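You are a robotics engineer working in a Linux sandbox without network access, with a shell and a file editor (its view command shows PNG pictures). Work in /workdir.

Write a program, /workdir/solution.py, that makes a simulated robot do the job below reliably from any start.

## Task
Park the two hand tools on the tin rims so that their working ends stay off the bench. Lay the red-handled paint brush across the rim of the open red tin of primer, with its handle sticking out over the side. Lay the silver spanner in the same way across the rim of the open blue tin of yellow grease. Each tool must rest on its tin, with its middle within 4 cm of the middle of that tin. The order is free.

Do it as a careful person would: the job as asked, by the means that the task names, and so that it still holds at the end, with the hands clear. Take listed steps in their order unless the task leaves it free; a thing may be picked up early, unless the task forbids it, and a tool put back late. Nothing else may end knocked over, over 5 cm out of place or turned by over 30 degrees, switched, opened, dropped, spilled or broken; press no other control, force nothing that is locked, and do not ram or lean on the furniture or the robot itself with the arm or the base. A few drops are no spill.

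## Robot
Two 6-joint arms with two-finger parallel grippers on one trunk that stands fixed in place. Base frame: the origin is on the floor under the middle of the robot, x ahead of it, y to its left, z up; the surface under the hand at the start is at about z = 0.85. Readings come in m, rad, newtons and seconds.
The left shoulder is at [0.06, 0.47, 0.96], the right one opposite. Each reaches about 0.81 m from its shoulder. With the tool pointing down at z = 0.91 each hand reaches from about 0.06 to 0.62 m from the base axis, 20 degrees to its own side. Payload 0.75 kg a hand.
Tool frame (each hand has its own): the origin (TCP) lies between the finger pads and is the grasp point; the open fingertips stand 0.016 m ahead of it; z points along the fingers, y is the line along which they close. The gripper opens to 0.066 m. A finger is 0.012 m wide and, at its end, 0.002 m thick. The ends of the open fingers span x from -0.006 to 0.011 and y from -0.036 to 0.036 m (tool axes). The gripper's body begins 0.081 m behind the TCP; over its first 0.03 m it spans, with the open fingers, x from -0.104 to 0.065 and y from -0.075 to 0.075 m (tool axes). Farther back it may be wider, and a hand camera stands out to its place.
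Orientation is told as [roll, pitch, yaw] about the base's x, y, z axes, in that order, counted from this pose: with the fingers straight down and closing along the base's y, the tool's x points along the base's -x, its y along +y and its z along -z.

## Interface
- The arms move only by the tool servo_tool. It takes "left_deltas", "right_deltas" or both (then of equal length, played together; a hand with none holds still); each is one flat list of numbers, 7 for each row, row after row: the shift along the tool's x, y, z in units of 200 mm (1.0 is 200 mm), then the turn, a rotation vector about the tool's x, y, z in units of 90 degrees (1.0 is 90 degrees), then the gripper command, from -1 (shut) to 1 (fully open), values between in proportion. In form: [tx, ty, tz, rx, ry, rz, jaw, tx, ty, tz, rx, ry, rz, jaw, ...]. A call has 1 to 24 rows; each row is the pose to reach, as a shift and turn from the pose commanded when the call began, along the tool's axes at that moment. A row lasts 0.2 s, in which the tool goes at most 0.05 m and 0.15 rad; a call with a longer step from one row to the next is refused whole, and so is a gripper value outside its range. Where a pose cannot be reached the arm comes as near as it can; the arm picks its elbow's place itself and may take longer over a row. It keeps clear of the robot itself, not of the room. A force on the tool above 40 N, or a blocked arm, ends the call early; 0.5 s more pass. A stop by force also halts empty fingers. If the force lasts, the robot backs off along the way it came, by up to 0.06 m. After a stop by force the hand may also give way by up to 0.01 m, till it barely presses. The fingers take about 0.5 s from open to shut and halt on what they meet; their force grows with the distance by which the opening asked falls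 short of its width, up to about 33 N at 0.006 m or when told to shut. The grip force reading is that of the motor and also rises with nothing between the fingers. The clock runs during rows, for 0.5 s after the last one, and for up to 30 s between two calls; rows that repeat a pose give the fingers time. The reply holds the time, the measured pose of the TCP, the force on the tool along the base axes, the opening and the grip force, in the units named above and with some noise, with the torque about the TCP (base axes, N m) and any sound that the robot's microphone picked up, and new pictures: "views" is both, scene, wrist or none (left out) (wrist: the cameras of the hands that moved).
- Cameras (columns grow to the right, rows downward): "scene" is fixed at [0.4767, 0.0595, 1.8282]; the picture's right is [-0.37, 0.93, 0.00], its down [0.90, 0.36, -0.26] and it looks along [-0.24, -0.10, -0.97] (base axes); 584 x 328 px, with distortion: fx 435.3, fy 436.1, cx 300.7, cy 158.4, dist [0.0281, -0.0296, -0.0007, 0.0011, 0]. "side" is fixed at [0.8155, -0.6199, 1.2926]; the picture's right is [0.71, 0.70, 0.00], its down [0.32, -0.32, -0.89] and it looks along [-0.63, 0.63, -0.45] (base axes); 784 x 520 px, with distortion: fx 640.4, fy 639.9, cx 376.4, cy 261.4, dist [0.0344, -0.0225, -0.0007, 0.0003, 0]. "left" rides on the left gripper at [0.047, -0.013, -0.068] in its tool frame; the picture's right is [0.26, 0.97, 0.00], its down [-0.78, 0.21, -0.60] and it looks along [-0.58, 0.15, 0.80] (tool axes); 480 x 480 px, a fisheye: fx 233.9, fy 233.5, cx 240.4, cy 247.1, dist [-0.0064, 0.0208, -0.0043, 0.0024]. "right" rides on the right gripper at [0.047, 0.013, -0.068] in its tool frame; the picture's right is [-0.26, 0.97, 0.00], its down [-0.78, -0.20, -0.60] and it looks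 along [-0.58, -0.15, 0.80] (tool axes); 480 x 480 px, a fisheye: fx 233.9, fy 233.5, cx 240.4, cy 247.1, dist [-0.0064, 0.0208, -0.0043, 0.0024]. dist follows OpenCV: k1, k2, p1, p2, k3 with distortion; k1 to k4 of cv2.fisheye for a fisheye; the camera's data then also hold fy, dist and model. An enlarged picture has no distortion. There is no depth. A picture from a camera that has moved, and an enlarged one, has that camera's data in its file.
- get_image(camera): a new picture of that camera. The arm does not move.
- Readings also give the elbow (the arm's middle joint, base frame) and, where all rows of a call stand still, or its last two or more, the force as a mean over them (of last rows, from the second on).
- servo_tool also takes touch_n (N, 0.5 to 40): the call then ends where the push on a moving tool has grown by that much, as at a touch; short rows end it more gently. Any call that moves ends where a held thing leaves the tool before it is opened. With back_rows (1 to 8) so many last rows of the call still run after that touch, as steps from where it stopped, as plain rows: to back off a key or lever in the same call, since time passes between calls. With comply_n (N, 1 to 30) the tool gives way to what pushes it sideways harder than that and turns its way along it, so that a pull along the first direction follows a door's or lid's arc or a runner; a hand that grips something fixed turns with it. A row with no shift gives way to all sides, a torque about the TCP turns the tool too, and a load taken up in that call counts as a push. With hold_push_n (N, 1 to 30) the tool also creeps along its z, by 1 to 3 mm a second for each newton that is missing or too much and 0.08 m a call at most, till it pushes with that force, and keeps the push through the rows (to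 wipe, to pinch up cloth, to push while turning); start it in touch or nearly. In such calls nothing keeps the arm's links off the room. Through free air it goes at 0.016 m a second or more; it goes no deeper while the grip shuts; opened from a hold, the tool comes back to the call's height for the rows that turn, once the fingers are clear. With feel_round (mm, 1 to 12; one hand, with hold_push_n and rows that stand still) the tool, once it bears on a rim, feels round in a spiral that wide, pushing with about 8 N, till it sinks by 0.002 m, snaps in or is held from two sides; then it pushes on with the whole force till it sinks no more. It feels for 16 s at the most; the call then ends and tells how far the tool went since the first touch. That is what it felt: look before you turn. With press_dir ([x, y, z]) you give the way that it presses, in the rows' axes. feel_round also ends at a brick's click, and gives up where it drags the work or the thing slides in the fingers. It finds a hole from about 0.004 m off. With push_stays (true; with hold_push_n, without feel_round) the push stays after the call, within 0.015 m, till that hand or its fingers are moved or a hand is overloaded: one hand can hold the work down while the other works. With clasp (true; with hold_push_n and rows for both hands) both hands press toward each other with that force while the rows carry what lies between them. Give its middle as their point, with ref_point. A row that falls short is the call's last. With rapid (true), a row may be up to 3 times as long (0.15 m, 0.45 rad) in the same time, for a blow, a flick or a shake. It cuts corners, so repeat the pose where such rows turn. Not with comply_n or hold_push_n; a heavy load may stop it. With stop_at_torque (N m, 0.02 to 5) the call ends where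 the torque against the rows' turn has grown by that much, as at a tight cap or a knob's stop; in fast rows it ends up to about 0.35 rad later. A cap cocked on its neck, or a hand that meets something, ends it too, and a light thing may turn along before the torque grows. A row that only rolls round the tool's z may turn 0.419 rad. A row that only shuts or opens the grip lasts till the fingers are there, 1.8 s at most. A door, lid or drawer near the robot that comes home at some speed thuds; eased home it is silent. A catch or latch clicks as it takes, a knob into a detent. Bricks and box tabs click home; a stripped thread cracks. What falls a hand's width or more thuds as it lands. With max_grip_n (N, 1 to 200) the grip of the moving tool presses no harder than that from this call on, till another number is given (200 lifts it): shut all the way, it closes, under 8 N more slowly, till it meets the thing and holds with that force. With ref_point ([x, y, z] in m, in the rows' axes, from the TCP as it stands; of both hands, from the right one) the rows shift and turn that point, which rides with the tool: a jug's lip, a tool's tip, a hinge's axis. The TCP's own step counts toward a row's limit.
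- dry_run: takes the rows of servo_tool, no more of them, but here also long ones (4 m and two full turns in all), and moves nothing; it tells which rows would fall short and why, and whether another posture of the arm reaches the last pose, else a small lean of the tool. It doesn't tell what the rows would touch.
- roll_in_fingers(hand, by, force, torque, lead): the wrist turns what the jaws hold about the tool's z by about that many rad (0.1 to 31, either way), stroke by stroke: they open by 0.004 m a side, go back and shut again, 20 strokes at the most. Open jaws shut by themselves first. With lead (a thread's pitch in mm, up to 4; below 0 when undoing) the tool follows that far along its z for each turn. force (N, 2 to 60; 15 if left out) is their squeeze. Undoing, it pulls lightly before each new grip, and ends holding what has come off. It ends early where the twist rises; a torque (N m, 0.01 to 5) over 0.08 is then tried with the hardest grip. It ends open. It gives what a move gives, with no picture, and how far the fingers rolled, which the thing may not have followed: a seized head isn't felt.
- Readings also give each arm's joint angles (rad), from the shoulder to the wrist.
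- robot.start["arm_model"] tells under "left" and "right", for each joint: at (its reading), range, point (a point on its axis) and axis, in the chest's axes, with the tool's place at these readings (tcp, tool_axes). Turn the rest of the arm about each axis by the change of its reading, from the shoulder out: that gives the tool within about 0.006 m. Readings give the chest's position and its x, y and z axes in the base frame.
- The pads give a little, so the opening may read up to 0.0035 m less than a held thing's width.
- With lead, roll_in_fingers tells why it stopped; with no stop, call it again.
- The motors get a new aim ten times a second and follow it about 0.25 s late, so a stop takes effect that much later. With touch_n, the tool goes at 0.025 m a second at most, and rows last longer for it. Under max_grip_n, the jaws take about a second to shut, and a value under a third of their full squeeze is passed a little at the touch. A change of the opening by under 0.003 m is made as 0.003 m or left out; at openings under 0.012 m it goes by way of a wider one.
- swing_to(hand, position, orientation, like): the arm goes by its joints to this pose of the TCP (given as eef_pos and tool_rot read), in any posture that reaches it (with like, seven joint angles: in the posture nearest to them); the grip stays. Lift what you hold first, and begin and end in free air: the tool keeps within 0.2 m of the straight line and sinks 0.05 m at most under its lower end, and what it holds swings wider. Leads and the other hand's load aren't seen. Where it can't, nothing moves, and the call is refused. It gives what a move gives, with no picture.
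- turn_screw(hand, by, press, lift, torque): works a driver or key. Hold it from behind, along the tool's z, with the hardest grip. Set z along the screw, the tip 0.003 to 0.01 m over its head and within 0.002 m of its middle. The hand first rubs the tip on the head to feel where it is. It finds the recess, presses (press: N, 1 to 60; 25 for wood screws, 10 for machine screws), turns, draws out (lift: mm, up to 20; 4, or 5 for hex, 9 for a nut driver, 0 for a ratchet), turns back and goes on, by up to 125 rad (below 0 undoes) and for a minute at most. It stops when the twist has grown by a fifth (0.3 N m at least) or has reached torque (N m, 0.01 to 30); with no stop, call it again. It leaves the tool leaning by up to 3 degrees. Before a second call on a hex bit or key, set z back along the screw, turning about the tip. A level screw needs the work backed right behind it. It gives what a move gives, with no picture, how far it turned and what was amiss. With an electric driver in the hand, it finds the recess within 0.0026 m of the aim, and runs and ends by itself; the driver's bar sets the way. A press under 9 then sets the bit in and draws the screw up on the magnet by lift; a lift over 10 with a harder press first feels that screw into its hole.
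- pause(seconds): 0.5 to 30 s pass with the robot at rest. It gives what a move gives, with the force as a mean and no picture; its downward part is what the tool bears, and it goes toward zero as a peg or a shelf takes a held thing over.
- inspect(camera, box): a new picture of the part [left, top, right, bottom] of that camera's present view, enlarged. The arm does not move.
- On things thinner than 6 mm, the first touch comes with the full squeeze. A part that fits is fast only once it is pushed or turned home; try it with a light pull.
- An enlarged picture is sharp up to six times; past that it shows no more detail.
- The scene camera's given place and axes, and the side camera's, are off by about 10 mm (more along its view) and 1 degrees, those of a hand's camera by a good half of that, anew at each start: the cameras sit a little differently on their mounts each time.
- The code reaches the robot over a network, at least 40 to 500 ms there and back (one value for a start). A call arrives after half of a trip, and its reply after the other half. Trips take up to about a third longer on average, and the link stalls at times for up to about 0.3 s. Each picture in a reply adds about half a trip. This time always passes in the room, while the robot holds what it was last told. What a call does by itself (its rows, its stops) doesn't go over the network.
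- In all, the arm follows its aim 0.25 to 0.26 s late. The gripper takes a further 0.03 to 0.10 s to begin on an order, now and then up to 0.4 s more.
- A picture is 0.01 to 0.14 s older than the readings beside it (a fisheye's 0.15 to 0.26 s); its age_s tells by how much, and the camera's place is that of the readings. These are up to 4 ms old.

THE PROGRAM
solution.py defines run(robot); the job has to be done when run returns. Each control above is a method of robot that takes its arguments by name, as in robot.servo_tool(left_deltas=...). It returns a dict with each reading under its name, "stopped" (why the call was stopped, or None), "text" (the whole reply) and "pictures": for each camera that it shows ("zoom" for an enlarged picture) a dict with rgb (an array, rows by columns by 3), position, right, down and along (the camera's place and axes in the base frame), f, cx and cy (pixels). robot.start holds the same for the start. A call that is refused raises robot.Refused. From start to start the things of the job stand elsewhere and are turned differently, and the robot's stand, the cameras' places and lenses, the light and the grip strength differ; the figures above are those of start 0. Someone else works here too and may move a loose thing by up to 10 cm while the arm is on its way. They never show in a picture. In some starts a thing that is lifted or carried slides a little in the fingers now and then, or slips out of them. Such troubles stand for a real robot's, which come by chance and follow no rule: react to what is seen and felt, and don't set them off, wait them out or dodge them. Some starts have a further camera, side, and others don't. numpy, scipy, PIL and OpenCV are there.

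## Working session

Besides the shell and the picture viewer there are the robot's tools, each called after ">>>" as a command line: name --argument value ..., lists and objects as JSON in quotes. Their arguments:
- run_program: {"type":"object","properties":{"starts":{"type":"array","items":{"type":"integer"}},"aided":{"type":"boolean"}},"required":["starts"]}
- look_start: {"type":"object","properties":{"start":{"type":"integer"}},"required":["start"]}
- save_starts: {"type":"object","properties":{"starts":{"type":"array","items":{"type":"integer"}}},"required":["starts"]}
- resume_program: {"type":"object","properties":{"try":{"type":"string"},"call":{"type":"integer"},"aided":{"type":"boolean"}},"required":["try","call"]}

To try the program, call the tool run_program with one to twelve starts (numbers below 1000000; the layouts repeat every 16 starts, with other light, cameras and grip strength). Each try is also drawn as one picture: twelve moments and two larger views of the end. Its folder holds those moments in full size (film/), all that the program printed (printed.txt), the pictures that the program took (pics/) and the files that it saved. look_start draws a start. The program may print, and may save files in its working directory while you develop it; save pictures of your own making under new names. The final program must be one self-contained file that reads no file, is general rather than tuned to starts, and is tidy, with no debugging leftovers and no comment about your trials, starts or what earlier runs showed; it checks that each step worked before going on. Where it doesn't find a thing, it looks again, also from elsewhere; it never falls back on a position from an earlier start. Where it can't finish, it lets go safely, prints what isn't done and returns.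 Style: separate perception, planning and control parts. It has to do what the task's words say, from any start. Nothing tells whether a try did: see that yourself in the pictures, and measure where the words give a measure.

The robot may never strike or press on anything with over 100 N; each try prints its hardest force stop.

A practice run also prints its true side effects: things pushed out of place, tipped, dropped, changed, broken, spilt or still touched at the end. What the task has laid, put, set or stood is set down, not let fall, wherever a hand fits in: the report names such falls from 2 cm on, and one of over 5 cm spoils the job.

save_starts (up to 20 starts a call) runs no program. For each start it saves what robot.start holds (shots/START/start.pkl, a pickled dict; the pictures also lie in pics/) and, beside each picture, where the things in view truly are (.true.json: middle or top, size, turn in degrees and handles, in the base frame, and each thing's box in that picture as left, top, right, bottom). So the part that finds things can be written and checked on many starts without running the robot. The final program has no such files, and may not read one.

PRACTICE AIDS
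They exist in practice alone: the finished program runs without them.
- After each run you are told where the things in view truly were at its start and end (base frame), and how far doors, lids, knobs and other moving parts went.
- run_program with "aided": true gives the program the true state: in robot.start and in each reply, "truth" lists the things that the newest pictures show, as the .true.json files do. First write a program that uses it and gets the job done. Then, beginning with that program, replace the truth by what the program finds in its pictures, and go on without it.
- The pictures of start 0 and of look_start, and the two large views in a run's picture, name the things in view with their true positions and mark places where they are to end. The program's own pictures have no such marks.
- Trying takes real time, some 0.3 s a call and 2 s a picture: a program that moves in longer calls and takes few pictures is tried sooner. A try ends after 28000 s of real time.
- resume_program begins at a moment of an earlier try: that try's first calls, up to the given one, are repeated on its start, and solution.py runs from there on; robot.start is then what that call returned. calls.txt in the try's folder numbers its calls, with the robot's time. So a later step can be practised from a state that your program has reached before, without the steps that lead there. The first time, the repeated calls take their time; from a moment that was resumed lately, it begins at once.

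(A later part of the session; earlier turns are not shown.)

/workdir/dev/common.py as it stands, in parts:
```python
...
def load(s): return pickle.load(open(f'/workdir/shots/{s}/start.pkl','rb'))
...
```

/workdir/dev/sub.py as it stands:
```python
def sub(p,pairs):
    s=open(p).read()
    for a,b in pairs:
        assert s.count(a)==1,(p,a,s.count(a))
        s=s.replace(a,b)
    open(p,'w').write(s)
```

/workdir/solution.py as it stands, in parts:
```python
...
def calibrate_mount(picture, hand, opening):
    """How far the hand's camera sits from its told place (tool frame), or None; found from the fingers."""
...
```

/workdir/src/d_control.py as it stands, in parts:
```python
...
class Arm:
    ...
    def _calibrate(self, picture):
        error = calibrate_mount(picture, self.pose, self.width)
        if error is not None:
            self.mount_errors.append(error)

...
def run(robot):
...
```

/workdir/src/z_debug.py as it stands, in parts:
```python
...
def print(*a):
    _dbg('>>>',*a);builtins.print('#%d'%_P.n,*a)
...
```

```bash
cd /workdir && cat src/d_control.py
```

```text
# ------------------------------------------------------------------- control

ATTEMPTS = 8                # for each tool in each round
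EMPTY = 0.007               # shut fingers that read less than this hold nothing

# Places and attitudes (yaw, pitch, roll) of the left hand; the right hand takes their mirror images.
LOOKOUTS = (((0.24, 0.24, 1.19), (-0.3, -0.4, -0.3)),
            ((0.30, 0.40, 1.10), (0.5, -0.26, 0.0)),
            ((0.34, 0.13, 1.08), (-0.5, -0.26, 0.0)),
            ((0.22, 0.30, 1.06), (0.0, -0.26, 0.0)))
ASIDE = ((0.30, 0.42, 1.12), (0.0, 0.0, 0.0))


class Setback(Exception):
    """A step did not turn out as planned."""


@dataclass
class Load:
    """The tool that a hand holds."""
    job: Job
    in_hand: Pose
    taken_from: np.ndarray
    hides_tin: bool = False


class Arm:
    """One arm: it keeps the commanded pose, the latest readings and its camera's calibration."""

    def __init__(self, robot, side):
        self.robot, self.side = robot, side
        self.outward = 1 if side == "left" else -1
        self.reach = Reach(robot.start["arm_model"][side], np.array(robot.start["chest position"]))
        self.jaw, self.load = 1.0, None
        self._read(robot.start)
        self.commanded = self.pose
        picture = robot.start["pictures"][side]
        self.hand_from_camera = camera_pose(picture).inverse() @ self.pose
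        self.mount_errors = []
        self._calibrate(picture)

    @property
    def tip(self):
        return self.pose(TIP)

    @property
    def lag(self):
        """How far the hand stands above its command."""
        return self.pose.p[2] - self.commanded.p[2]

    def _read(self, reply):
        self.pose = Pose(np.array(reply[f"{self.side}_eef_pos"]), attitude(*reply[f"{self.side}_tool_rot"][::-1]))
        self.width = reply[f"{self.side}_width"]
        self.upward_force = reply[f"{self.side}_ft_force"][2]

    def _play(self, poses):
        origin, goal = self.commanded.inverse(), poses[-1]
        rows = []
        for pose in poses:
            step = origin @ pose
            rows += [*(step.p / 0.2), *(Rotation.from_matrix(step.R).as_rotvec() / (np.pi / 2)), self.jaw]
        try:
            reply = self.robot.servo_tool(**{f"{self.side}_deltas": [float(value) for value in rows]})
        except self.robot.Refused as refusal:
            raise Setback(f"the {self.side} arm refused a move: {refusal}") from refusal
        self._read(reply)
        fell_short = "out of reach" in reply["text"]
        self.commanded = self.pose if reply["stopped"] or fell_short else goal
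        if self.load and self.width < EMPTY:
            name, self.load = self.load.job.tool.name, None
            raise Setback(f"the {name} slipped out of the fingers")
        if reply["stopped"]:
            if self.reach.spare(self.pose) < 0.045:
                self.reach.full -= 0.01     # friction may have stopped it: stretch less from now on
            raise Setback(f"the {self.side} arm was stopped: {reply['stopped']}")
        if fell_short and (np.linalg.norm(goal.p - self.pose.p) > 0.03 or angle_between(goal, self.pose) > 0.15):
            raise Setback(f"the {self.side} arm could not reach its goal")

    def move(self, goal, step=0.035, turn_step=0.13):
        """Command a straight move, turning the way round that the last joint allows."""
        start, goal = self.commanded, self.reach.nearest(goal)
        first, last = angles_of(start.R), angles_of(goal.R)
        first[0], last[0] = (self.reach.bearing(pose) + self.reach.twist(pose) for pose in (start, goal))
        if abs(wrap(last[0] - first[0])) < 0.35:
            last[0] = first[0] + wrap(last[0] - first[0])
        count = int(max(np.linalg.norm(goal.p - start.p) / step, np.linalg.norm(last - first) / turn_step)) + 1
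        poses = [Pose(start.p + share * (goal.p - start.p), attitude(*(first + share * (last - first))))
                 for share in np.arange(1, count + 1) / count] + [goal]
        for index in range(0, len(poses), 22):
            self._play(poses[index:index + 22])

    def steer(self, goal, step=0.02):
        """Move by what the readings lack of the goal, which takes out the arm's sag and friction."""
        self.move(Pose(self.commanded.p + goal.p - self.pose.p, goal.R), step, 0.1)

    def rise(self, by, tolerance=0.004):
        """Go straight up until the readings show that much more height."""
        top = self.pose.p[2] + by
        for _ in range(20):
            lack = top - self.pose.p[2]
            if lack < tolerance or self.commanded.p[2] > top + 0.04:
                break
            self.move(self.commanded.shifted((lack + tolerance) * UP), 0.015)

    def feel_down(self, most):
        """Sink in short steps until the hand stalls on something, or by this much at most; returns how far."""
        step = 0.002
        slack = np.clip(0.014 - self.lag, 0.010, 0.030)     # what friction may swallow before the hand moves
        heights, forces, under_way, free_lag = [self.pose.p[2]] * 2, [self.upward_force], False, self.lag
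        for sunk in np.arange(step, most + slack + 0.01, step):
            self.move(self.commanded.shifted(-step * UP))
            heights.append(self.pose.p[2])
            forces.append(self.upward_force)
            pace = (heights[-3] - heights[-1]) / (2 * step)
            if pace > 0.75:
                under_way, free_lag = True, self.lag
            stalled = pace < 0.27 and (under_way or sunk >= slack)
            pressing = forces[-1] > max(14.0, np.median(forces) + 7.0)
            if stalled or pressing or heights[0] - heights[-1] >= most:
                break
        # Take the push off; the joints' friction keeps the hand in its place.
        self.move(self.commanded.shifted(np.clip(self.lag - free_lag + 0.005, 0.0, 0.015) * UP))
        return heights[0] - self.pose.p[2]

    def grip(self, opening):
        self.jaw = float(np.clip(2 * opening / FULL_OPENING - 1, -1, 1))
        self._play([self.commanded] * 3)

    def _calibrate(self, picture):
        error = calibrate_mount(picture, self.pose, self.width)
        if error is not None:
            self.mount_errors.append(error)

    def look(self):
        picture = self.robot.get_image(camera=self.side)["pictures"][self.side]
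        self.pose = camera_pose(picture) @ self.hand_from_camera
        if len(self.mount_errors) < 3 and self.width > 0.06:
            self._calibrate(picture)
        error = np.median(self.mount_errors, axis=0) if self.mount_errors else np.zeros(3)
        return View(picture, self.pose, self.width, error)

    def go_to(self, place, angles):
        """Take up a pose that is given for the left hand."""
        mirror = np.array([1, self.outward, 1])
        self.move(Pose(mirror * place, attitude(*(self.outward * mirror * angles))))


class Worker:
    """Both arms and what is known of the bench: scene maps each thing to its last seen pose."""

    def __init__(self, robot):
        self.arms = {side: Arm(robot, side) for side in ("left", "right")}
        self.reaches = {side: arm.reach for side, arm in self.arms.items()}
        self.scene = {}
        self.overviews = []
        self.tried = {job: [] for job in JOBS}

    def choose_arm(self, side):
        """Send the other arm out of the way."""
        for arm in self.arms.values():
            if arm.side != side:
                arm.go_to(*ASIDE)
        return self.arms[side]

    def knows(self, job):
        return job.tool in self.scene and job.tin in self.scene

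    def survey(self):
        """Look over the bench, from further places while something is missing."""
        merits, self.overviews = {}, []
        for lookout in LOOKOUTS:
            for arm in self.arms.values():
                arm.go_to(*lookout)
            for arm in self.arms.values():
                self.overviews.append(arm.look())
                for shape, seen in find_things(self.overviews[-1]).items():
                    merit = seen.merit - apart(arm.pose.p, seen.pose.p) / 2
                    if merit > merits.get(shape, -np.inf):
                        merits[shape], self.scene[shape] = merit, seen.pose
            if len(self.scene) == len(THINGS):
                break

    def sight_tin(self, view, tin):
        """Find a tin again in a close view; True if it is there."""
        seen = follow(view_for(tin, view, self.scene), tin, self.scene[tin], 0.2)
        if seen is None or seen.support < SURE_OF_TIN and apart(seen.pose.p, self.scene[tin].p) > 0.035:
            return False
        self.scene[tin] = seen.pose
        return True

    def sight_tool(self, arm, job, height_slack=0.015):
        """Look at a lying tool, and at the tins near it."""
        view = arm.look()
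        for shape, pose in self.scene.items():
            if shape.is_round and view.overlooks(pose.p):
                self.sight_tin(view, shape)
        seen = follow(view_for(job.tool, view, self.scene), job.tool, self.scene[job.tool], 0.25, height_slack)
        if seen is None:
            raise Setback(f"the {job.tool.name} is no longer where it was")
        self.scene[job.tool] = seen.pose
        return view

    def sight_load(self, arm, over_tin=False):
        """Measure how the tool sits in the fingers and, if asked, where its tin is; False if that isn't seen."""
        view, load, job = arm.look(), arm.load, arm.load.job
        self.scene[job.tool] = arm.pose @ load.in_hand
        found = not over_tin or self.sight_tin(view, job.tin)
        if not found:
            seen = locate(view_for(job.tin, view, self.scene), job.tin, self.scene[job.tin].p, 0.14,
                          least_in_view=0.25, least_support=SURE_OF_TIN)
            if seen:
                self.scene[job.tin], found = seen.pose, True
        seen = follow(view_for(job.tool, view, self.scene), job.tool, self.scene[job.tool], 0.2, 0.004)
        if seen and is_between_fingers(job.tool, arm.pose.inverse() @ seen.pose):
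            self.scene[job.tool], load.in_hand = seen.pose, arm.pose.inverse() @ seen.pose
        return found or load.hides_tin

    def check(self, job):
        """Look from above at a tool that is on or at its tin; True if it is parked."""
        if apart(self.scene[job.tool].p, self.scene[job.tin].p) > 0.07:
            return False
        tin = self.scene[job.tin]
        arm = self.choose_arm(min(self.reaches, key=lambda side: apart(self.reaches[side].shoulder, tin.p)))
        arm.move(viewpoint(tin, arm.reach))
        view = arm.look()
        if not self.sight_tin(view, job.tin):
            raise Setback(f"the {job.tin.name} is no longer where it was")
        tin = self.scene[job.tin]
        seen = locate(view_for(job.tool, view, self.scene), job.tool, tin.p, 0.1, [tin])
        if seen:
            self.scene[job.tool] = seen.pose
        return seen is not None and is_parked(job, self.scene)

    def line_up(self, job):
        """Hover over the tool until a close look bears out the planned grasp; returns arm, grasp and that view."""
        grasp = plan_grasp(job, self.scene, self.reaches, self.tried[job])
        if grasp is None:
            raise Setback(f"the {job.tool.name} is out of reach")
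        arm = self.choose_arm(grasp.side)
        for _ in range(3):
            hover = grasp.hand(job.tool, self.scene[job.tool], HOVER_GAP)
            arm.move(hover.shifted(max(0.0, BENCH_Z + HOVER_GAP - hover(TIP)[2]) * UP))
            view = self.sight_tool(arm, job)
            grasp = plan_grasp(job, self.scene, self.reaches, self.tried[job], view, [arm.side])
            if grasp is None:
                raise Setback(f"the {job.tool.name} is out of the {arm.side} arm's reach")
            goal = grasp.hand(job.tool, self.scene[job.tool])
            if apart(goal(TIP), arm.tip) < 0.035 and angle_between(goal, hover) < 0.15:
                break
        return arm, grasp, view

    def reach_down(self, arm, job, grasp):
        """Bring the open fingers down on both sides of the tool, looking at each stage."""
        hold = np.array([grasp.x, 0, -job.tool.rest_z])

        def look():
            before = self.scene[job.tool]
            self.sight_tool(arm, job, 0.006)
            now = self.scene[job.tool]
            if apart(now(hold), before(hold)) > 0.013 or abs(wrap(now.heading - before.heading)) > 0.15:
                raise Setback(f"the {job.tool.name} has moved")
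            return now.inverse()(arm.tip) - hold

        arm.grip(grasp.opening)
        arm.move(grasp.hand(job.tool, self.scene[job.tool], 0.07))
        look()
        for gap in (0.04, 0.027, 0.024, 0.023):
            arm.steer(grasp.hand(job.tool, self.scene[job.tool], gap))
            along, across, above = look()
            if above < 0.034 and abs(across) < 0.003 and abs(along) < 0.005:
                break
        else:
            if abs(across) > (grasp.opening - grasp.width) / 2:
                raise Setback(f"the fingers do not line up with the {job.tool.name}")
        goal = grasp.hand(job.tool, self.scene[job.tool], 0.012)
        arm.steer(goal, 0.008)
        above = arm.pose.p[2] - goal.p[2] + 0.012
        for _ in range(3):
            sunk = arm.feel_down(above - job.tip_gap)
            along, across, above = look()
            if above < 0.004 or sunk < 0.0015:
                break
        if abs(across) > grasp.opening / 2 - 0.003 or abs(along) > 0.015 or above > job.tool.rest_z + 0.002:
            raise Setback(f"the fingers are not round the {job.tool.name}")

    def take(self, arm, job, grasp):
        """Shut the fingers on the tool, a little higher if one of them catches on the bench's edge."""
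        tool, widest = self.scene[job.tool], grasp.width + 0.005
        for lift in (0.0, 0.002, 0.002):
            arm.rise(lift, 0.0006)
            arm.grip(0.0)
            if arm.width < widest:
                break
            arm.grip(grasp.opening)
        if not EMPTY < arm.width < widest:
            raise Setback(f"the fingers did not get hold of the {job.tool.name}")
        centred = tool.shifted(tool.R[:, 1] * tool.inverse()(arm.tip)[1])
        arm.load = Load(job, arm.pose.inverse() @ centred, tool.p)
        self.sight_load(arm)

    def draw_in(self, arm, room):
        """Take the load away from the bench's edge at a low height, so that it cannot fall to the floor."""
        shift = way_in(arm.load.job, self.scene, room)
        if shift is not None:
            arm.rise(0.008)
            arm.move(arm.commanded.shifted(shift + 0.012 * UP), 0.015)

    def lift(self, arm, goal):
        """Raise the load until all of it clears what lies on the way to a place; returns that height."""
        job = arm.load.job
        height = carry_height(job, arm.tip, goal, self.scene)
        for _ in range(3):
            lack = height - underside(job.tool, arm.pose @ arm.load.in_hand)
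            if lack < 0.008:
                break
            arm.rise(lack)
            self.sight_load(arm)
        return height

    def carry(self, arm, laid):
        """Lift the load and bring it over the pose that it is to lie in."""
        height = self.lift(arm, laid.p) + arm.load.job.tool.rest_z + 0.004
        arm.move(laid.shifted((height - laid.p[2]) * UP) @ arm.load.in_hand.inverse(), 0.02, 0.1)

    def bring_over_tin(self, arm):
        """Carry the load to its tin, wherever that now is; returns the heading to lay it in."""
        load, job = arm.load, arm.load.job
        for _ in range(3):
            cost, heading = best_lay(job, load.in_hand, arm.reach.twist(arm.pose), arm.reach, self.scene, self.reaches)
            if not np.isfinite(cost):
                raise Setback(f"the {job.tin.name} is out of the {arm.side} arm's reach")
            self.carry(arm, laid_pose(job, self.scene[job.tin], heading, load.in_hand))
            if not self.sight_load(arm, over_tin=True):
                self.search_tin(arm)
            elif apart(self.scene[job.tool].p, self.scene[job.tin].p) < 0.04:
                return heading
        raise Setback(f"the {job.tool.name} did not get over the {job.tin.name}")

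    def search_tin(self, arm):
        """Look where the fingers and the load have hidden the bench."""
        job, over = arm.load.job, arm.commanded
        believed = self.scene[job.tin].p
        for offset in ([-0.11, 0, 0], [-0.05, 0.09, 0], [-0.05, -0.09, 0]):
            arm.move(over.shifted(over.R @ offset * [1, 1, 0] + 0.03 * UP), 0.02)
            if self.sight_load(arm, over_tin=True):
                arm.load.hides_tin = apart(self.scene[job.tin].p, believed) < 0.04
                return
        del self.scene[job.tin]
        raise Setback(f"the {job.tin.name} is no longer where it was")

    def lower_onto_tin(self, arm, heading):
        """Lower the load until the rim bears it; False if it is not on the middle of the tin."""
        load, job = arm.load, arm.load.job

        def laid():
            return laid_pose(job, self.scene[job.tin], heading, load.in_hand)

        def miss():
            return apart(self.scene[job.tool].p, laid().p) if self.sight_load(arm, over_tin=True) else np.inf

        def gap():
            return height_over_rim(job, self.scene[job.tool], self.scene[job.tin])

        for height in (0.022, 0.016, 0.015):
            arm.steer(laid().shifted(height * UP) @ load.in_hand.inverse())
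            off = miss()
            if off > 0.03:
                return False
            if off < 0.007 and gap() < 0.024:
                break
        for _ in range(3):
            sunk = arm.feel_down(gap() + 0.015)
            off = miss()
            if off > 0.013 or gap() < 0.006 or sunk < 0.0015:
                break
        return off < 0.013 and abs(gap()) < 0.012

    def release(self, arm):
        arm.load = None
        arm.grip(arm.width + 0.024)
        arm.rise(0.07)
        arm.grip(FULL_OPENING)

    def park(self, job):
        arm, grasp, view = self.line_up(job)
        room = room_to_edge(view, self.scene[job.tool].p)
        self.tried[job].append(grasp)
        self.reach_down(arm, job, grasp)
        self.take(arm, job, grasp)
        self.draw_in(arm, room)
        for _ in range(3):
            if self.lower_onto_tin(arm, self.bring_over_tin(arm)):
                self.release(arm)
                return
        raise Setback(f"the {job.tool.name} did not come to rest on the middle of the {job.tin.name}")

    def set_aside(self, arm):
        """Lay the load on the bench: near its tin, for the other hand, or else where it came from."""
        load, job = arm.load, arm.load.job
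        near = self.scene[job.tin].p if job.tin in self.scene else load.taken_from
        spot = best_spot(job, load.in_hand, arm.reach.twist(arm.pose), arm.reach, self.scene, self.reaches,
                         self.overviews, near)
        self.carry(arm, spot)
        self.sight_load(arm)
        arm.steer(spot.shifted(0.025 * UP) @ load.in_hand.inverse(), 0.01)
        arm.feel_down(0.045)
        self.release(arm)

    def recover(self):
        """Empty both hands without letting anything fall, and raise them clear of the bench."""
        for arm in self.arms.values():
            for _ in range(3):
                try:
                    if arm.load:
                        self.set_aside(arm)
                    elif arm.jaw == -1 and arm.width > EMPTY:
                        arm.grip(arm.width + 0.01)
                    arm.rise(RIM_Z + 0.07 - arm.tip[2])
                    if arm.jaw < 1:
                        arm.grip(FULL_OPENING)
                    break
                except Setback as setback:
                    print(f"While clearing the hands: {setback}.")

    def see_to(self, job):
        """Work on a job until a look from above shows it done; False if it stays undone."""
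        for _ in range(ATTEMPTS):
            try:
                if not self.knows(job):
                    self.survey()
                if not self.knows(job):
                    print(f"The {job.tool.name} or the {job.tin.name} is nowhere to be seen.")
                    return False
                if not self.check(job):
                    self.park(job)
                    if not self.check(job):
                        raise Setback(f"the {job.tool.name} does not rest on the middle of the {job.tin.name}")
                return True
            except Setback as setback:
                print(f"Setback: {setback}.")
                self.recover()
                for shape in (job.tool, job.tin):
                    self.scene.pop(shape, None)
        return False

    def withdraw(self):
        for arm in self.arms.values():
            try:
                arm.go_to(*ASIDE)
            except Setback as setback:
                print(f"While withdrawing: {setback}.")


def run(robot):
    worker = Worker(robot)
    done = {}
    # The second round makes sure that one tool has stayed in its place while the other was handled.
    for job in JOBS * 2:
        done[job] = worker.see_to(job)
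    worker.withdraw()
    for job in JOBS:
        if done[job]:
            print(f"The {job.tool.name} rests across the {job.tin.name}.")
        else:
            print(f"Not done: the {job.tool.name} is not seen resting on the {job.tin.name}.")
```

```bash
cd /workdir && cat src/z_debug.py build.sh dev/short.py; cat dev/t_cal2.py
```

```text
# ---- dev only
import pickle, time, traceback, builtins
np.set_printoptions(precision=1, suppress=True, linewidth=220)
_OUT=None
def _dbg(*a):
    builtins.print(*a,file=_OUT,flush=True)
def print(*a):
    _dbg('>>>',*a);builtins.print('#%d'%_P.n,*a)
_NAMES={'paint brush':'paint brush','spanner':'seventeen millimetre spanner','primer tin':'open primer tin','grease tin':'open grease tin'}
class _Proxy:
    def __init__(s,robot):
        s._r=robot;s.start=robot.start;s.Refused=robot.Refused;s.n=0;s.log=[];s.truth={};s.fits=[]
        s._note('start',{},robot.start)
    def _note(s,name,kw,r):
        for t in r.get('truth',[]) or []: s.truth[t['name']]=t
        for c,p in r.get('pictures',{}).items(): p['tag']='%03d_%s'%(s.n,c)
        if 'out of reach' in r.get('text',''): _dbg('   !!',[l for l in r['text'].split('\n') if 'out of reach' in l])
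        s.log.append((s.n,name,kw,{k:v for k,v in r.items() if k not in('pictures','text')}))
    def __getattr__(s,name):
        def call(**kw):
            r=getattr(s._r,name)(**kw);s.n+=1;s._note(name,kw,r);return r
        return call
_P=None
_play0=Arm._play
def _play(self,poses):
    try: _play0(self,poses)
    finally:
        r=_P.log[-1][3];g=poses[-1]
        if 'time' in r: _dbg(' #%d t%.0f %s n%d cmd'%(_P.n,r['time'],self.side[0],len(poses)),g.p*1000,np.degrees(angles_of(g.R)).round().astype(int),'lag',(self.pose.p-g.p)*1000,'F',np.array(r[self.side+'_ft_force']).round().astype(int),'w%.1f'%(self.width*1000),'g%.0f'%r[self.side+'_gripper_force'],r['stopped'] or '',r.get('sound',''))
Arm._play=_play
def _report(kind,view,shape,s,dt):
    t=_P.truth.get(_NAMES[shape.name]);line='   %s %s %s: '%(view.lens.get('tag'),kind[:3],shape.name[-7:])
    _P.fits.append((view.lens.get('tag'),shape.name,None if s is None else (s.pose.p,s.pose.R,s.support,s.in_view),view.camera.p,None if view.hand is None else (view.hand.p,view.hand.R),t))
    if s is None: line+='none'
    else:
        line+='p %s h%.0f sl%.1f s%.2f v%.2f'%((s.pose.p*1000).round().astype(int),np.degrees(s.pose.heading),np.degrees(s.pose.slope),s.support,s.in_view)
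        if kind=='follow':
            line+=' tip@%s'%((s.pose.inverse()(view.hand(TIP))+[0,0,0 if shape.is_round else shape.rest_z])*1000)
            if not shape.is_round: line+=' rel%.0f'%np.degrees((view.hand.inverse()@s.pose).slope)
    if t: line+=' | true %s y%.0f t%.0f'%((np.array(t['centre'])*1000).round().astype(int),t['yaw'],t.get('tilt',0))
    _dbg(line,'%.1fs'%dt if dt>1.5 else '')
def _wrap(name):
    f=globals()[name]
    def g(view,shape,*a,**k):
        t0=time.process_time();s=f(view,shape,*a,**k);_report(name,view,shape,s,time.process_time()-t0);return s
    globals()[name]=g
for _n in('locate','follow'): _wrap(_n)
def _show(name):
    f=globals()[name]
    def g(*a,**k):
        t0=time.process_time();s=f(*a,**k);o=s
        if isinstance(s,np.ndarray): o=s*1000
        if isinstance(s,Grasp): o='%s x%.0f open%.0f flip%.0f pitch%.0f roll%.0f'%(s.side,s.x*1000,s.opening*1000,*np.degrees([s.flip,s.pitch,s.roll]))
        if isinstance(s,Pose): o='%s h%.0f'%(s.p*1000,np.degrees(s.heading))
        _dbg('   ',name,o,'%.1fs'%(time.process_time()-t0));return s
    globals()[name]=g
_show('plan_grasp');_show('calibrate_mount');_show('best_spot');_show('way_in');_show('room_to_edge')
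def _step(cls,name):
    f=getattr(cls,name)
    def g(self,*a,**k):
        _dbg('--',name);r=f(self,*a,**k)
        if name in('lower_onto_tin','check'): _dbg('-- ->',r)
        return r
    setattr(cls,name,g)
for _n in('survey','check','line_up','reach_down','take','bring_over_tin','search_tin','lower_onto_tin','release','set_aside'): _step(Worker,_n)
_step(Arm,'feel_down')
_run=run
def run(robot):
    global _P,_OUT
    _OUT=open('dbg.txt','w')
    _P=_Proxy(robot)
    _P.start=dict(robot.start);_P.start['pictures']=dict(robot.start.get('pictures',{}))
    if not all(s in _P.start['pictures'] for s in('left','right')):
        _P.start.update({k:v for k,v in _P.pause(seconds=.5).items() if k!='pictures'})
        for s in('left','right'): _P.start['pictures'][s]=_P.get_image(camera=s)['pictures'][s]
    try: _run(_P)
    finally:
        pickle.dump((_P.log,_P.fits),open('log.pkl','wb'))
#!/bin/sh
cd /workdir
cat src/a_head.py src/b_perception.py src/c_planning.py src/d_control.py > solution.py
[ "$1" = final ] || cat src/z_debug.py >> solution.py
python3 -c "import ast;ast.parse(open('/workdir/solution.py').read())"
import sys,re,glob
for d in sorted(glob.glob('/workdir/runs/%s_*'%sys.argv[1]),key=lambda d:int(d.split('start')[1])):
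    L=open(d+'/dbg.txt').read().split('\n');out=[]
    for i,l in enumerate(L):
        if l=='-- take':
            g=re.search(r'tip@\[([^\]]*)\]',L[i-1]).group(1).split()[2];ws=[]
            for m in L[i+1:]:
                if not m.startswith(' #'): break
                if re.search(r' g[23]\d ',m): ws.append(re.search(r' w([\d.]+) ',m).group(1))
            out.append('%s%s/w%s'%('B' if 'brush' in L[i-1] else 'S',g,'+'.join(ws)))
        if 'way_in [' in l: out.append('in'+re.search(r'\[([^\]]*)\]',l).group(1).replace(' ',''))
        if l in('-- search_tin','-- set_aside'): out.append(l[3:])
        if l.startswith('>>> Setback'): out.append('!'+l.split()[-1][:5] if 'slipped' not in l else '!slip')
    F=max(sum(float(x)**2 for x in m.split())**.5 for l in L for m in re.findall(r' F \[([^\]]*)\]',l))
    print(d.split('start')[1],'F%.0f'%F,' '.join(out))
import sys; sys.path.insert(0,'/workdir/dev')
from replay import *
from multiprocessing import Pool
cv2.setNumThreads(1)
D=pickle.load(open('/workdir/dev/cal.pkl','rb'))
def one(key): return [calibrate_mount(pic(f),Pose(p,R),w) for f,p,R,w in D[key]]
with Pool(2) as P: E=dict(zip(D,P.map(one,list(D))))
pickle.dump(E,open('/workdir/dev/cal_%s.pkl'%sys.argv[1],'wb'))
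dev=[];none=0
for key,es in E.items():
    ok=[e for e in es if e is not None];none+=len(es)-len(ok)
    if not ok: print(key,'NONE');continue
    m=np.median(ok,0);d=[None if e is None else np.linalg.norm(e-m)*1000 for e in es];dev+=[x for x in d if x is not None]
    if any(x is not None and x>2.5 for x in d): print(key,m*1000,[None if x is None else round(float(x),1) for x in d])
print('n',len(dev),'none',none,'dev p50/90/97',np.percentile(dev,[50,90,97]),'range',np.abs([np.median([e for e in es if e is not None],0) for es in E.values() if any(e is not None for e in es)]).max(0)*1000)
O=pickle.load(open('/workdir/dev/cal_old.pkl','rb'));med=lambda es:np.median([e for e in es if e is not None],0)
for side in('left','right'):
    d=np.array([med(E[k])-med(O[k]) for k in E if k[1]==side])*1000;print(side,'shift vs old',d.mean(0).round(2),d.std(0).round(2),abs(d).max(0))
```

```bash
cd /workdir && ls -t dev/cal_*.pkl && cat > dev/t_cal3.py <<'E'
import pickle,glob,os,numpy as np
D=pickle.load(open('/workdir/dev/cal.pkl','rb'))
f=max(glob.glob('/workdir/dev/cal_*.pkl'),key=os.path.getmtime);print(f)
E=pickle.load(open(f,'rb'))
np.set_printoptions(precision=1,suppress=True)
for key,es in E.items():
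    ok=[e for e in es if e is not None];m=np.median(ok,0)
    at=[];use=[];run=[]
    for (fn,p,R,w),e in zip(D[key],es):
        if all(np.linalg.norm(p-q)>0.03 for q in at):
            at.append(p)
            if e is not None: use.append(e)
            run.append(np.linalg.norm(np.median(use,0)-m)*1000 if use else np.nan)
    if np.nanmax(run)>1.5 or np.isnan(run).any(): print(key,np.array(run),'first3 %.1f'%(np.linalg.norm(np.median(ok[:3],0)-m)*1000),[None if e is None else round(float(np.linalg.norm(e-m)*1000),1) for e in es])
print(len(E))
E
python3 dev/t_cal3.py
```

```text
dev/cal_new.pkl
dev/cal_old.pkl
/workdir/dev/cal_new.pkl
(347, 'right') [1.6 1.8 1.5 0.8 0. ] first3 1.5 [1.6, 2.0, 1.1, 0.0, 3.2]
116
```

```bash
cd /workdir && cat dev/sub.py && python3 - <<'E'
import sys; sys.path.insert(0,'/workdir/dev')
from sub import sub
sub('/workdir/src/d_control.py',[
("""        self.mount_errors = []
        self._calibrate(picture)
""","""        self.mount_errors, self.calibrated_at = [], []
        self._calibrate(picture)
"""),
("""    def _calibrate(self, picture):
        error = calibrate_mount(picture, self.pose, self.width)
        if error is not None:
            self.mount_errors.append(error)
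""","""    def _calibrate(self, picture):
        \"\"\"Measure the camera's place at a few spots, each with its own light and background.\"\"\"
        is_new = all(np.linalg.norm(self.pose.p - place) > 0.03 for place in self.calibrated_at)
        if is_new and self.width > 0.06 and len(self.mount_errors) < 5:
            self.calibrated_at.append(self.pose.p)
            error = calibrate_mount(picture, self.pose, self.width)
            if error is not None:
                self.mount_errors.append(error)
"""),
("""        if len(self.mount_errors) < 3 and self.width > 0.06:
            self._calibrate(picture)
        error =""","""        self._calibrate(picture)
        error ="""),
])
E
./build.sh && grep -n "_calibrate" solution.py
```

```text
def sub(p,pairs):
    s=open(p).read()
    for a,b in pairs:
        assert s.count(a)==1,(p,a,s.count(a))
        s=s.replace(a,b)
    open(p,'w').write(s)
739:        self._calibrate(picture)
828:    def _calibrate(self, picture):
840:        self._calibrate(picture)
```

>>> run_program --starts '[347,346,348,332,337,400]'

```text
start 347: the program ran to its end; ended at 166 s after 113 calls; force stops 0; side effects: none; picture: runs/020_start347/film.png
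truly, at the start (base frame, m): paint brush middle [0.279, 0.097, 0.858], turned 26.0 degrees; open primer tin middle [0.276, 0.256, 0.87], turned -156.0 degrees; seventeen millimetre spanner middle [0.231, -0.341, 0.854], turned -97.0 degrees; open grease tin middle [0.324, -0.103, 0.87], turned 75.0 degrees; bare stop plate middle [0.475, 0.172, 0.854], turned -88.0 degrees; bronze slide plate middle [0.475, -0.088, 0.854], turned -92.0 degrees; spatter shield middle [0.435, -0.27, 0.851], turned -87.0 degrees; sanding block middle [0.295, 0.452, 0.865], turned -98.0 degrees; grease pad middle [0.69, -0.03, 0.866]; oversprayed earth plate middle [0.475, 0.452, 0.852], turned -94.0 degrees; job card middle [0.375, -0.53, 0.851], turned -86.0 degrees; anti-spatter spray trigger middle [0.735, -0.233, 1.075], turned to -0.0 degrees (shut 0.0, open 20.0)
truly, at the end (base frame, m): paint brush middle [0.285, 0.263, 0.898], turned 42.0 degrees; open primer tin middle [0.276, 0.256, 0.87], turned -156.0 degrees; seventeen millimetre spanner middle [0.326, -0.104, 0.892], turned -72.0 degrees; open grease tin middle [0.324, -0.103, 0.87], turned 75.0 degrees; sanding block middle [0.295, 0.452, 0.865], turned -98.0 degrees; job card middle [0.375, -0.53, 0.851], turned -86.0 degrees; oversprayed earth plate middle [0.475, 0.452, 0.852], turned -94.0 degrees; spatter shield middle [0.435, -0.27, 0.851], turned -87.0 degrees; job card middle [0.375, -0.7, 0.851], turned -93.0 degrees; wire brush middle [0.295, 0.77, 0.87], turned -86.0 degrees; bare stop plate middle [0.475, 0.172, 0.854], turned -88.0 degrees; rusty foot plate middle [0.475, 0.712, 0.854], turned -87.0 degrees
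truly, parts that move: anti-spatter spray trigger turns from 0 (shut) to 20 (open) degrees: -0 at the start, -0 to -0 on the way, -0 at the end; screws drawer slides from 0 (shut) to 464 (open) mm: 0 at the start, 0 to 0 on the way, 0 at the end; bolts drawer slides from 0 (shut) to 464 (open) mm: 0 at the start, 0 to 0 on the way, 0 at the end
#113 The paint brush rests across the primer tin.
#113 The spanner rests across the grease tin.

start 346: the program ran to its end; ended at 241 s after 168 calls; force stops 0; side effects: none; picture: runs/020_start346/film.png
truly, at the start (base frame, m): paint brush middle [0.303, 0.124, 0.858], turned 0.0 degrees; open primer tin middle [0.261, 0.267, 0.87], turned 26.0 degrees; seventeen millimetre spanner middle [0.259, -0.301, 0.854], turned 98.0 degrees; open grease tin middle [0.245, 0.018, 0.87], turned 87.0 degrees; bare stop plate middle [0.475, 0.164, 0.854], turned -88.0 degrees; bronze slide plate middle [0.475, -0.096, 0.854], turned -92.0 degrees; sanding block middle [0.295, 0.444, 0.865], turned -98.0 degrees; oversprayed earth plate middle [0.475, 0.444, 0.852], turned -94.0 degrees; spatter shield middle [0.435, -0.37, 0.851], turned -87.0 degrees; grease pad middle [0.69, -0.13, 0.866]
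truly, at the end (base frame, m): paint brush middle [0.271, 0.269, 0.898], turned -1.0 degrees; open primer tin middle [0.261, 0.267, 0.87], turned 26.0 degrees; seventeen millimetre spanner middle [0.243, 0.018, 0.892], turned 123.0 degrees; open grease tin middle [0.245, 0.018, 0.87], turned 87.0 degrees; sanding block middle [0.295, 0.444, 0.865], turned -98.0 degrees; spatter shield middle [0.435, -0.37, 0.851], turned -87.0 degrees; oversprayed earth plate middle [0.475, 0.444, 0.852], turned -94.0 degrees; wire brush middle [0.295, 0.67, 0.87], turned -86.0 degrees; job card middle [0.375, -0.63, 0.851], turned -86.0 degrees; bare stop plate middle [0.475, 0.164, 0.854], turned -88.0 degrees; anti-spatter spray trigger middle [0.735, -0.333, 1.075], turned to -0.0 degrees (shut 0.0, open 20.0)
truly, parts that move: anti-spatter spray trigger turns from 0 (shut) to 20 (open) degrees: -0 at the start, -0 to -0 on the way, -0 at the end; screws drawer slides from 0 (shut) to 464 (open) mm: 0 at the start, 0 to 0 on the way, 0 at the end
#24 Setback: the paint brush slipped out of the fingers.
#55 Setback: the paint brush slipped out of the fingers.
#168 The paint brush rests across the primer tin.
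#168 The spanner rests across the grease tin.

start 348: the program ran to its end; ended at 164 s after 126 calls; force stops 0; side effects: none; picture: runs/020_start348/film.png
truly, at the start (base frame, m): paint brush middle [0.272, 0.078, 0.858], turned 90.0 degrees; open primer tin middle [0.322, 0.266, 0.87], turned -81.0 degrees; seventeen millimetre spanner middle [0.281, -0.213, 0.854], turned -89.0 degrees; open grease tin middle [0.392, -0.068, 0.87], turned 14.0 degrees; bare stop plate middle [0.525, 0.123, 0.854], turned -88.0 degrees; sanding block middle [0.345, 0.403, 0.865], turned -98.0 degrees; bronze slide plate middle [0.525, -0.137, 0.854], turned -92.0 degrees; oversprayed earth plate middle [0.525, 0.403, 0.852], turned -94.0 degrees; spatter shield middle [0.485, -0.32, 0.851], turned -87.0 degrees; grease pad middle [0.74, -0.08, 0.866]
truly, at the end (base frame, m): paint brush middle [0.318, 0.273, 0.898], turned 110.0 degrees; open primer tin middle [0.322, 0.266, 0.87], turned -81.0 degrees; seventeen millimetre spanner middle [0.392, -0.064, 0.892], turned -82.0 degrees; open grease tin middle [0.392, -0.068, 0.87], turned 14.0 degrees; sanding block middle [0.345, 0.403, 0.865], turned -98.0 degrees; job card middle [0.425, -0.58, 0.851], turned -86.0 degrees; spatter shield middle [0.485, -0.32, 0.851], turned -87.0 degrees; oversprayed earth plate middle [0.525, 0.403, 0.852], turned -94.0 degrees; rusty foot plate middle [0.525, 0.663, 0.854], turned -87.0 degrees; job card middle [0.425, -0.75, 0.851], turned -93.0 degrees; bronze slide plate middle [0.525, -0.137, 0.854], turned -92.0 degrees
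truly, parts that move: screws drawer slides from 0 (shut) to 464 (open) mm: 0 at the start, 0 to 0 on the way, 0 at the end; anti-spatter spray trigger turns from 0 (shut) to 20 (open) degrees: -0 at the start, -0 to -0 on the way, -0 at the end
#126 The paint brush rests across the primer tin.
#126 The spanner rests across the grease tin.

start 332: the program ran to its end; ended at 184 s after 123 calls; force stops 0; side effects: none; picture: runs/020_start332/film.png
truly, at the start (base frame, m): paint brush middle [0.272, 0.078, 0.858], turned 91.0 degrees; open primer tin middle [0.322, 0.266, 0.87], turned -81.0 degrees; seventeen millimetre spanner middle [0.281, -0.213, 0.854], turned -89.0 degrees; open grease tin middle [0.392, -0.068, 0.87], turned 14.0 degrees; bare stop plate middle [0.525, 0.123, 0.854], turned -88.0 degrees; sanding block middle [0.345, 0.403, 0.865], turned -98.0 degrees; oversprayed earth plate middle [0.525, 0.403, 0.852], turned -94.0 degrees; bronze slide plate middle [0.525, -0.137, 0.854], turned -92.0 degrees; spatter shield middle [0.485, -0.32, 0.851], turned -87.0 degrees
truly, at the end (base frame, m): paint brush middle [0.319, 0.274, 0.898], turned 111.0 degrees; open primer tin middle [0.322, 0.266, 0.87], turned -81.0 degrees; seventeen millimetre spanner middle [0.393, -0.068, 0.892], turned -82.0 degrees; open grease tin middle [0.392, -0.068, 0.87], turned 14.0 degrees; sanding block middle [0.345, 0.403, 0.865], turned -98.0 degrees; job card middle [0.425, -0.58, 0.851], turned -86.0 degrees; spatter shield middle [0.485, -0.32, 0.851], turned -87.0 degrees; oversprayed earth plate middle [0.525, 0.403, 0.852], turned -94.0 degrees; wire brush middle [0.345, 0.72, 0.87], turned -86.0 degrees; rusty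 foot plate middle [0.525, 0.663, 0.854], turned -87.0 degrees; job card middle [0.425, -0.75, 0.851], turned -93.0 degrees; bronze slide plate middle [0.525, -0.137, 0.854], turned -92.0 degrees
truly, parts that move: anti-spatter spray trigger turns from 0 (shut) to 20 (open) degrees: -0 at the start, -0 to -0 on the way, -0 at the end
#123 The paint brush rests across the primer tin.
#123 The spanner rests across the grease tin.

start 337: the program ran to its end; ended at 198 s after 144 calls; force stops 0; side effects: none; picture: runs/020_start337/film.png
truly, at the start (base frame, m): paint brush middle [0.353, 0.24, 0.858], turned 0.0 degrees; open primer tin middle [0.306, 0.358, 0.87], turned 120.0 degrees; seventeen millimetre spanner middle [0.342, -0.121, 0.854], turned 176.0 degrees; open grease tin middle [0.387, 0.041, 0.87], turned 26.0 degrees; bare stop plate middle [0.525, 0.28, 0.854], turned -88.0 degrees; bronze slide plate middle [0.525, 0.02, 0.854], turned -92.0 degrees; sanding block middle [0.345, 0.56, 0.865], turned -98.0 degrees; oversprayed earth plate middle [0.525, 0.56, 0.852], turned -94.0 degrees; spatter shield middle [0.485, -0.27, 0.851], turned -87.0 degrees
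truly, at the end (base frame, m): paint brush middle [0.316, 0.361, 0.898], turned 7.0 degrees; open primer tin middle [0.306, 0.358, 0.87], turned 120.0 degrees; seventeen millimetre spanner middle [0.386, 0.042, 0.892], turned 61.0 degrees; open grease tin middle [0.387, 0.041, 0.87], turned 26.0 degrees; sanding block middle [0.345, 0.56, 0.865], turned -98.0 degrees; job card middle [0.425, -0.53, 0.851], turned -86.0 degrees; spatter shield middle [0.485, -0.27, 0.851], turned -87.0 degrees; oversprayed earth plate middle [0.525, 0.56, 0.852], turned -94.0 degrees; bare stop plate middle [0.525, 0.28, 0.854], turned -88.0 degrees; wire brush middle [0.345, 0.77, 0.87], turned -86.0 degrees; job card middle [0.425, -0.7, 0.851], turned -93.0 degrees
truly, parts that move: screws drawer slides from 0 (shut) to 464 (open) mm: 0 at the start, 0 to 0 on the way, 0 at the end
#76 Setback: the spanner slipped out of the fingers.
#144 The paint brush rests across the primer tin.
#144 The spanner rests across the grease tin.

start 400: the program ran to its end; ended at 278 s after 190 calls; force stops 0; side effects: none; picture: runs/020_start400/film.png
truly, at the start (base frame, m): paint brush middle [0.403, 0.089, 0.858], turned 0.0 degrees; open primer tin middle [0.384, 0.25, 0.87], turned 62.0 degrees; seventeen millimetre spanner middle [0.389, -0.269, 0.854], turned -137.0 degrees; open grease tin middle [0.355, -0.046, 0.87], turned 121.0 degrees; sanding block middle [0.395, 0.409, 0.865], turned -98.0 degrees; bare stop plate middle [0.575, 0.129, 0.854], turned -88.0 degrees; bronze slide plate middle [0.575, -0.131, 0.854], turned -92.0 degrees; oversprayed earth plate middle [0.575, 0.409, 0.852], turned -94.0 degrees; spatter shield middle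 [0.535, -0.32, 0.851], turned -87.0 degrees
truly, at the end (base frame, m): paint brush middle [0.394, 0.256, 0.898], turned 22.0 degrees; open primer tin middle [0.384, 0.25, 0.87], turned 62.0 degrees; seventeen millimetre spanner middle [0.354, -0.046, 0.892], turned -111.0 degrees; open grease tin middle [0.355, -0.046, 0.87], turned 121.0 degrees; sanding block middle [0.395, 0.409, 0.865], turned -98.0 degrees; job card middle [0.475, -0.58, 0.851], turned -86.0 degrees; spatter shield middle [0.535, -0.32, 0.851], turned -87.0 degrees; wire brush middle [0.395, 0.72, 0.87], turned -86.0 degrees; oversprayed earth plate middle [0.575, 0.409, 0.852], turned -94.0 degrees
truly, parts that move: screws drawer slides from 0 (shut) to 464 (open) mm: 0 at the start, 0 to 0 on the way, 0 at the end; bolts drawer slides from 0 (shut) to 464 (open) mm: 0 at the start, 0 to 0 on the way, 0 at the end
#12 Setback: the paint brush has moved.
#101 Setback: the spanner slipped out of the fingers.
#134 Setback: the spanner slipped out of the fingers.
#172 Setback: the spanner slipped out of the fingers.
#190 The paint brush rests across the primer tin.
#190 The spanner rests across the grease tin.
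```

```bash
cd /workdir && python3 dev/short.py 020 && grep -n "slipped" -B14 runs/020_start400/dbg.txt | cut -c1-190
```

```text
332 F26 B2.8/w21.7 in45.0.0. S-0.1/w13.4 in40.0.0.
337 F28 B1.6/w22.1 S2.8/w13.2 !slip S2.8/w13.2
346 F26 B1.9/w22.1 !slip B1.8/w21.6 !slip B0.9/w22.7 S2.6/w13.4 in15.0.0.
347 F22 B1.9/w21.7 S1.2/w13.3 in35.0.0.
348 F29 B1.8/w21.4 in40.0.0. S0.4/w13.2 in40.0.0.
400 F25 !moved B1.9/w21.7 S0.7/w13.3 !slip S0.7/w13.3 !slip S0.5/w13.3 !slip
174- #91 t129 r n2 cmd [ 388.2 -274.6  865.2] [44  0  0] lag [2.  1.1 7.4] F [ 2 -1  6] w35.0 g0  
175- #92 t130 r n2 cmd [ 388.2 -274.6  863.2] [44  0  0] lag [1.5 2.2 6.9] F [3 1 6] w35.0 g0  
176- #93 t131 r n2 cmd [ 388.2 -274.6  861.2] [44  0  0] lag [1.3 2.4 6.7] F [3 1 7] w35.0 g0  
177- #94 t132 r n2 cmd [ 388.2 -274.6  859.2] [44  0  0] lag [1.5 2.5 7.1] F [2 0 9] w35.0 g0  
178- #95 t133 r n2 cmd [ 388.2 -274.6  857.2] [44  0  0] lag [1.7 2.5 9. ] F [ 3  0 13] w35.0 g0  
179- #96 t134 r n2 cmd [ 388.2 -274.6  855.2] [44  0  0] lag [ 1.9  2.4 11. ] F [ 4  1 19] w35.0 g0  
180- #97 t135 r n2 cmd [ 388.2 -274.6  864.1] [44  0  0] lag [0.8 2.1 2.3] F [0 0 0] w35.0 g0  
181-   098_right fol spanner: p [ 391 -271  853] h-135 sl2.3 s0.99 v0.90 tip@[ 2.4 -1.2  0.7] rel-3 
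182--- take
183- #99 t137 r n3 cmd [ 388.2 -274.6  864.1] [44  0  0] lag [-0.7  1.7  2.3] F [-2 -1  0] w13.3 g30  
184-   100_right fol spanner: p [ 390 -270  854] h-135 sl2.5 s0.97 v0.65 tip@[ 4.1 -0.3  0.1] rel-3 
185-    way_in None 0.0s
186--- bring_over_tin
187- #101 t139 r n7 cmd [ 388.2 -274.6  940.4] [44  0  0] lag [ -3.9  -0.4 -25.1] F [2 1 1] w0.0 g23 stopped in row 5 (right hand): the held thing left the tool; the commanded pose is now th
188:>>> Setback: the spanner slipped out of the fingers.
--
231- #124 t174 r n2 cmd [ 379.7 -274.3  861.1] [46  0  0] lag [2.2 1.4 5.1] F [4 2 7] w34.7 g0  
232- #125 t176 r n2 cmd [ 379.7 -274.3  859.1] [46  0  0] lag [2.3 1.3 6.9] F [ 1  0 12] w34.7 g0  
233- #126 t176 r n2 cmd [ 379.7 -274.3  857.1] [46  0  0] lag [2.4 1.2 8.8] F [ 1  0 15] w34.7 g0  
234- #127 t178 r n2 cmd [ 379.7 -274.3  865.8] [46  0  0] lag [ 0.3 -0.2  0.4] F [-8 -5 -2] w34.7 g0  
235-   128_right fol spanner: p [ 384 -272  853] h-134 sl2.1 s0.98 v0.94 tip@[ 5.2 -1.3  0.7] rel-2 
236--- take
237- #129 t179 r n3 cmd [ 379.7 -274.3  865.8] [46  0  0] lag [ 0.5 -0.1  0.5] F [-5 -2  1] w13.3 g30  
238-   130_right fol spanner: p [ 383 -271  854] h-134 sl2.3 s0.97 v0.66 tip@[ 5.3 -0.3  0.2] rel-2 
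239-    way_in None 0.0s
240--- bring_over_tin
241- #131 t181 r n7 cmd [ 379.7 -274.3  941.9] [46  0  0] lag [ -2.1  -1.7 -11.1] F [ -1   0 -10] w13.3 g30  
242- #132 t182 r n2 cmd [ 379.7 -274.3  953.6] [46  0  0] lag [ -1.8  -1.5 -10.4] F [  0   0 -12] w13.3 g30  
243-   133_right fol spanner: p [ 381 -273  930] h-134 sl3.5 s0.86 v0.66 tip@[ 5.2 -0.5  0.7] rel-2 
244- #134 t184 r n12 cmd [353.9 -68.2 939. ] [70  1  0] lag [  13.2 -116.    11.4] F [-4 -4 -3] w0.0 g24 stopped in row 6 (right hand): the held thing left the tool; the commanded pose is no
245:>>> Setback: the spanner slipped out of the fingers.
--
299--- bring_over_tin
300- #164 t227 r n7 cmd [ 361.6 -221.8  941.3] [54  0  0] lag [ -1.2  -2.2 -11.1] F [  0   0 -12] w13.3 g30  
301- #165 t228 r n2 cmd [ 361.6 -221.8  953.8] [54  0  0] lag [ -0.   -1.  -11.2] F [  0   0 -11] w13.3 g30  
302-   166_right fol spanner: p [ 373 -206  926] h-125 sl4.9 s0.95 v0.70 tip@[21.3 -0.4  2.2] rel-3 
303- #167 t230 r n9 cmd [348.4 -64.  941.6] [70  1 -1] lag [-0.6 -2.8  1.3] F [-12 -18  -6] w13.3 g30  
304-   168_right fol ase tin: p [358 -52 888] h-9 sl0.3 s0.93 v0.50 tip@[ -7.9 -19.   37.9] 
305-   168_right fol spanner: p [355 -48 927] h-110 sl4.0 s0.95 v0.70 tip@[21.5 -0.5  2.4] rel-3 
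306--- lower_onto_tin
307- #169 t231 r n2 cmd [351.  -68.6 928.3] [70 -1 -3] lag [0.3 1.1 0.4] F [6 8 4] w13.3 g30  
308-   170_right fol ase tin: p [358 -52 887] h-10 sl0.2 s0.93 v0.51 tip@[ -4.1 -18.4  24.4] 
309-   170_right fol spanner: p [359 -48 913] h-110 sl3.1 s0.95 v0.70 tip@[21.5 -0.5  2.3] rel-3 
310--- feel_down
311- #171 t232 r n2 cmd [351.  -68.6 926.3] [70 -1 -3] lag [ 0.2  0.8 -0.2] F [6 9 3] w13.3 g30  
312- #172 t234 r n2 cmd [351.  -68.6 924.3] [70 -1 -3] lag [-0.3  0.3 -1. ] F [4 6 2] w0.0 g24 stopped in row 2 (right hand): the held thing left the tool; the commanded pose is now the meas
313:>>> Setback: the spanner slipped out of the fingers.
```

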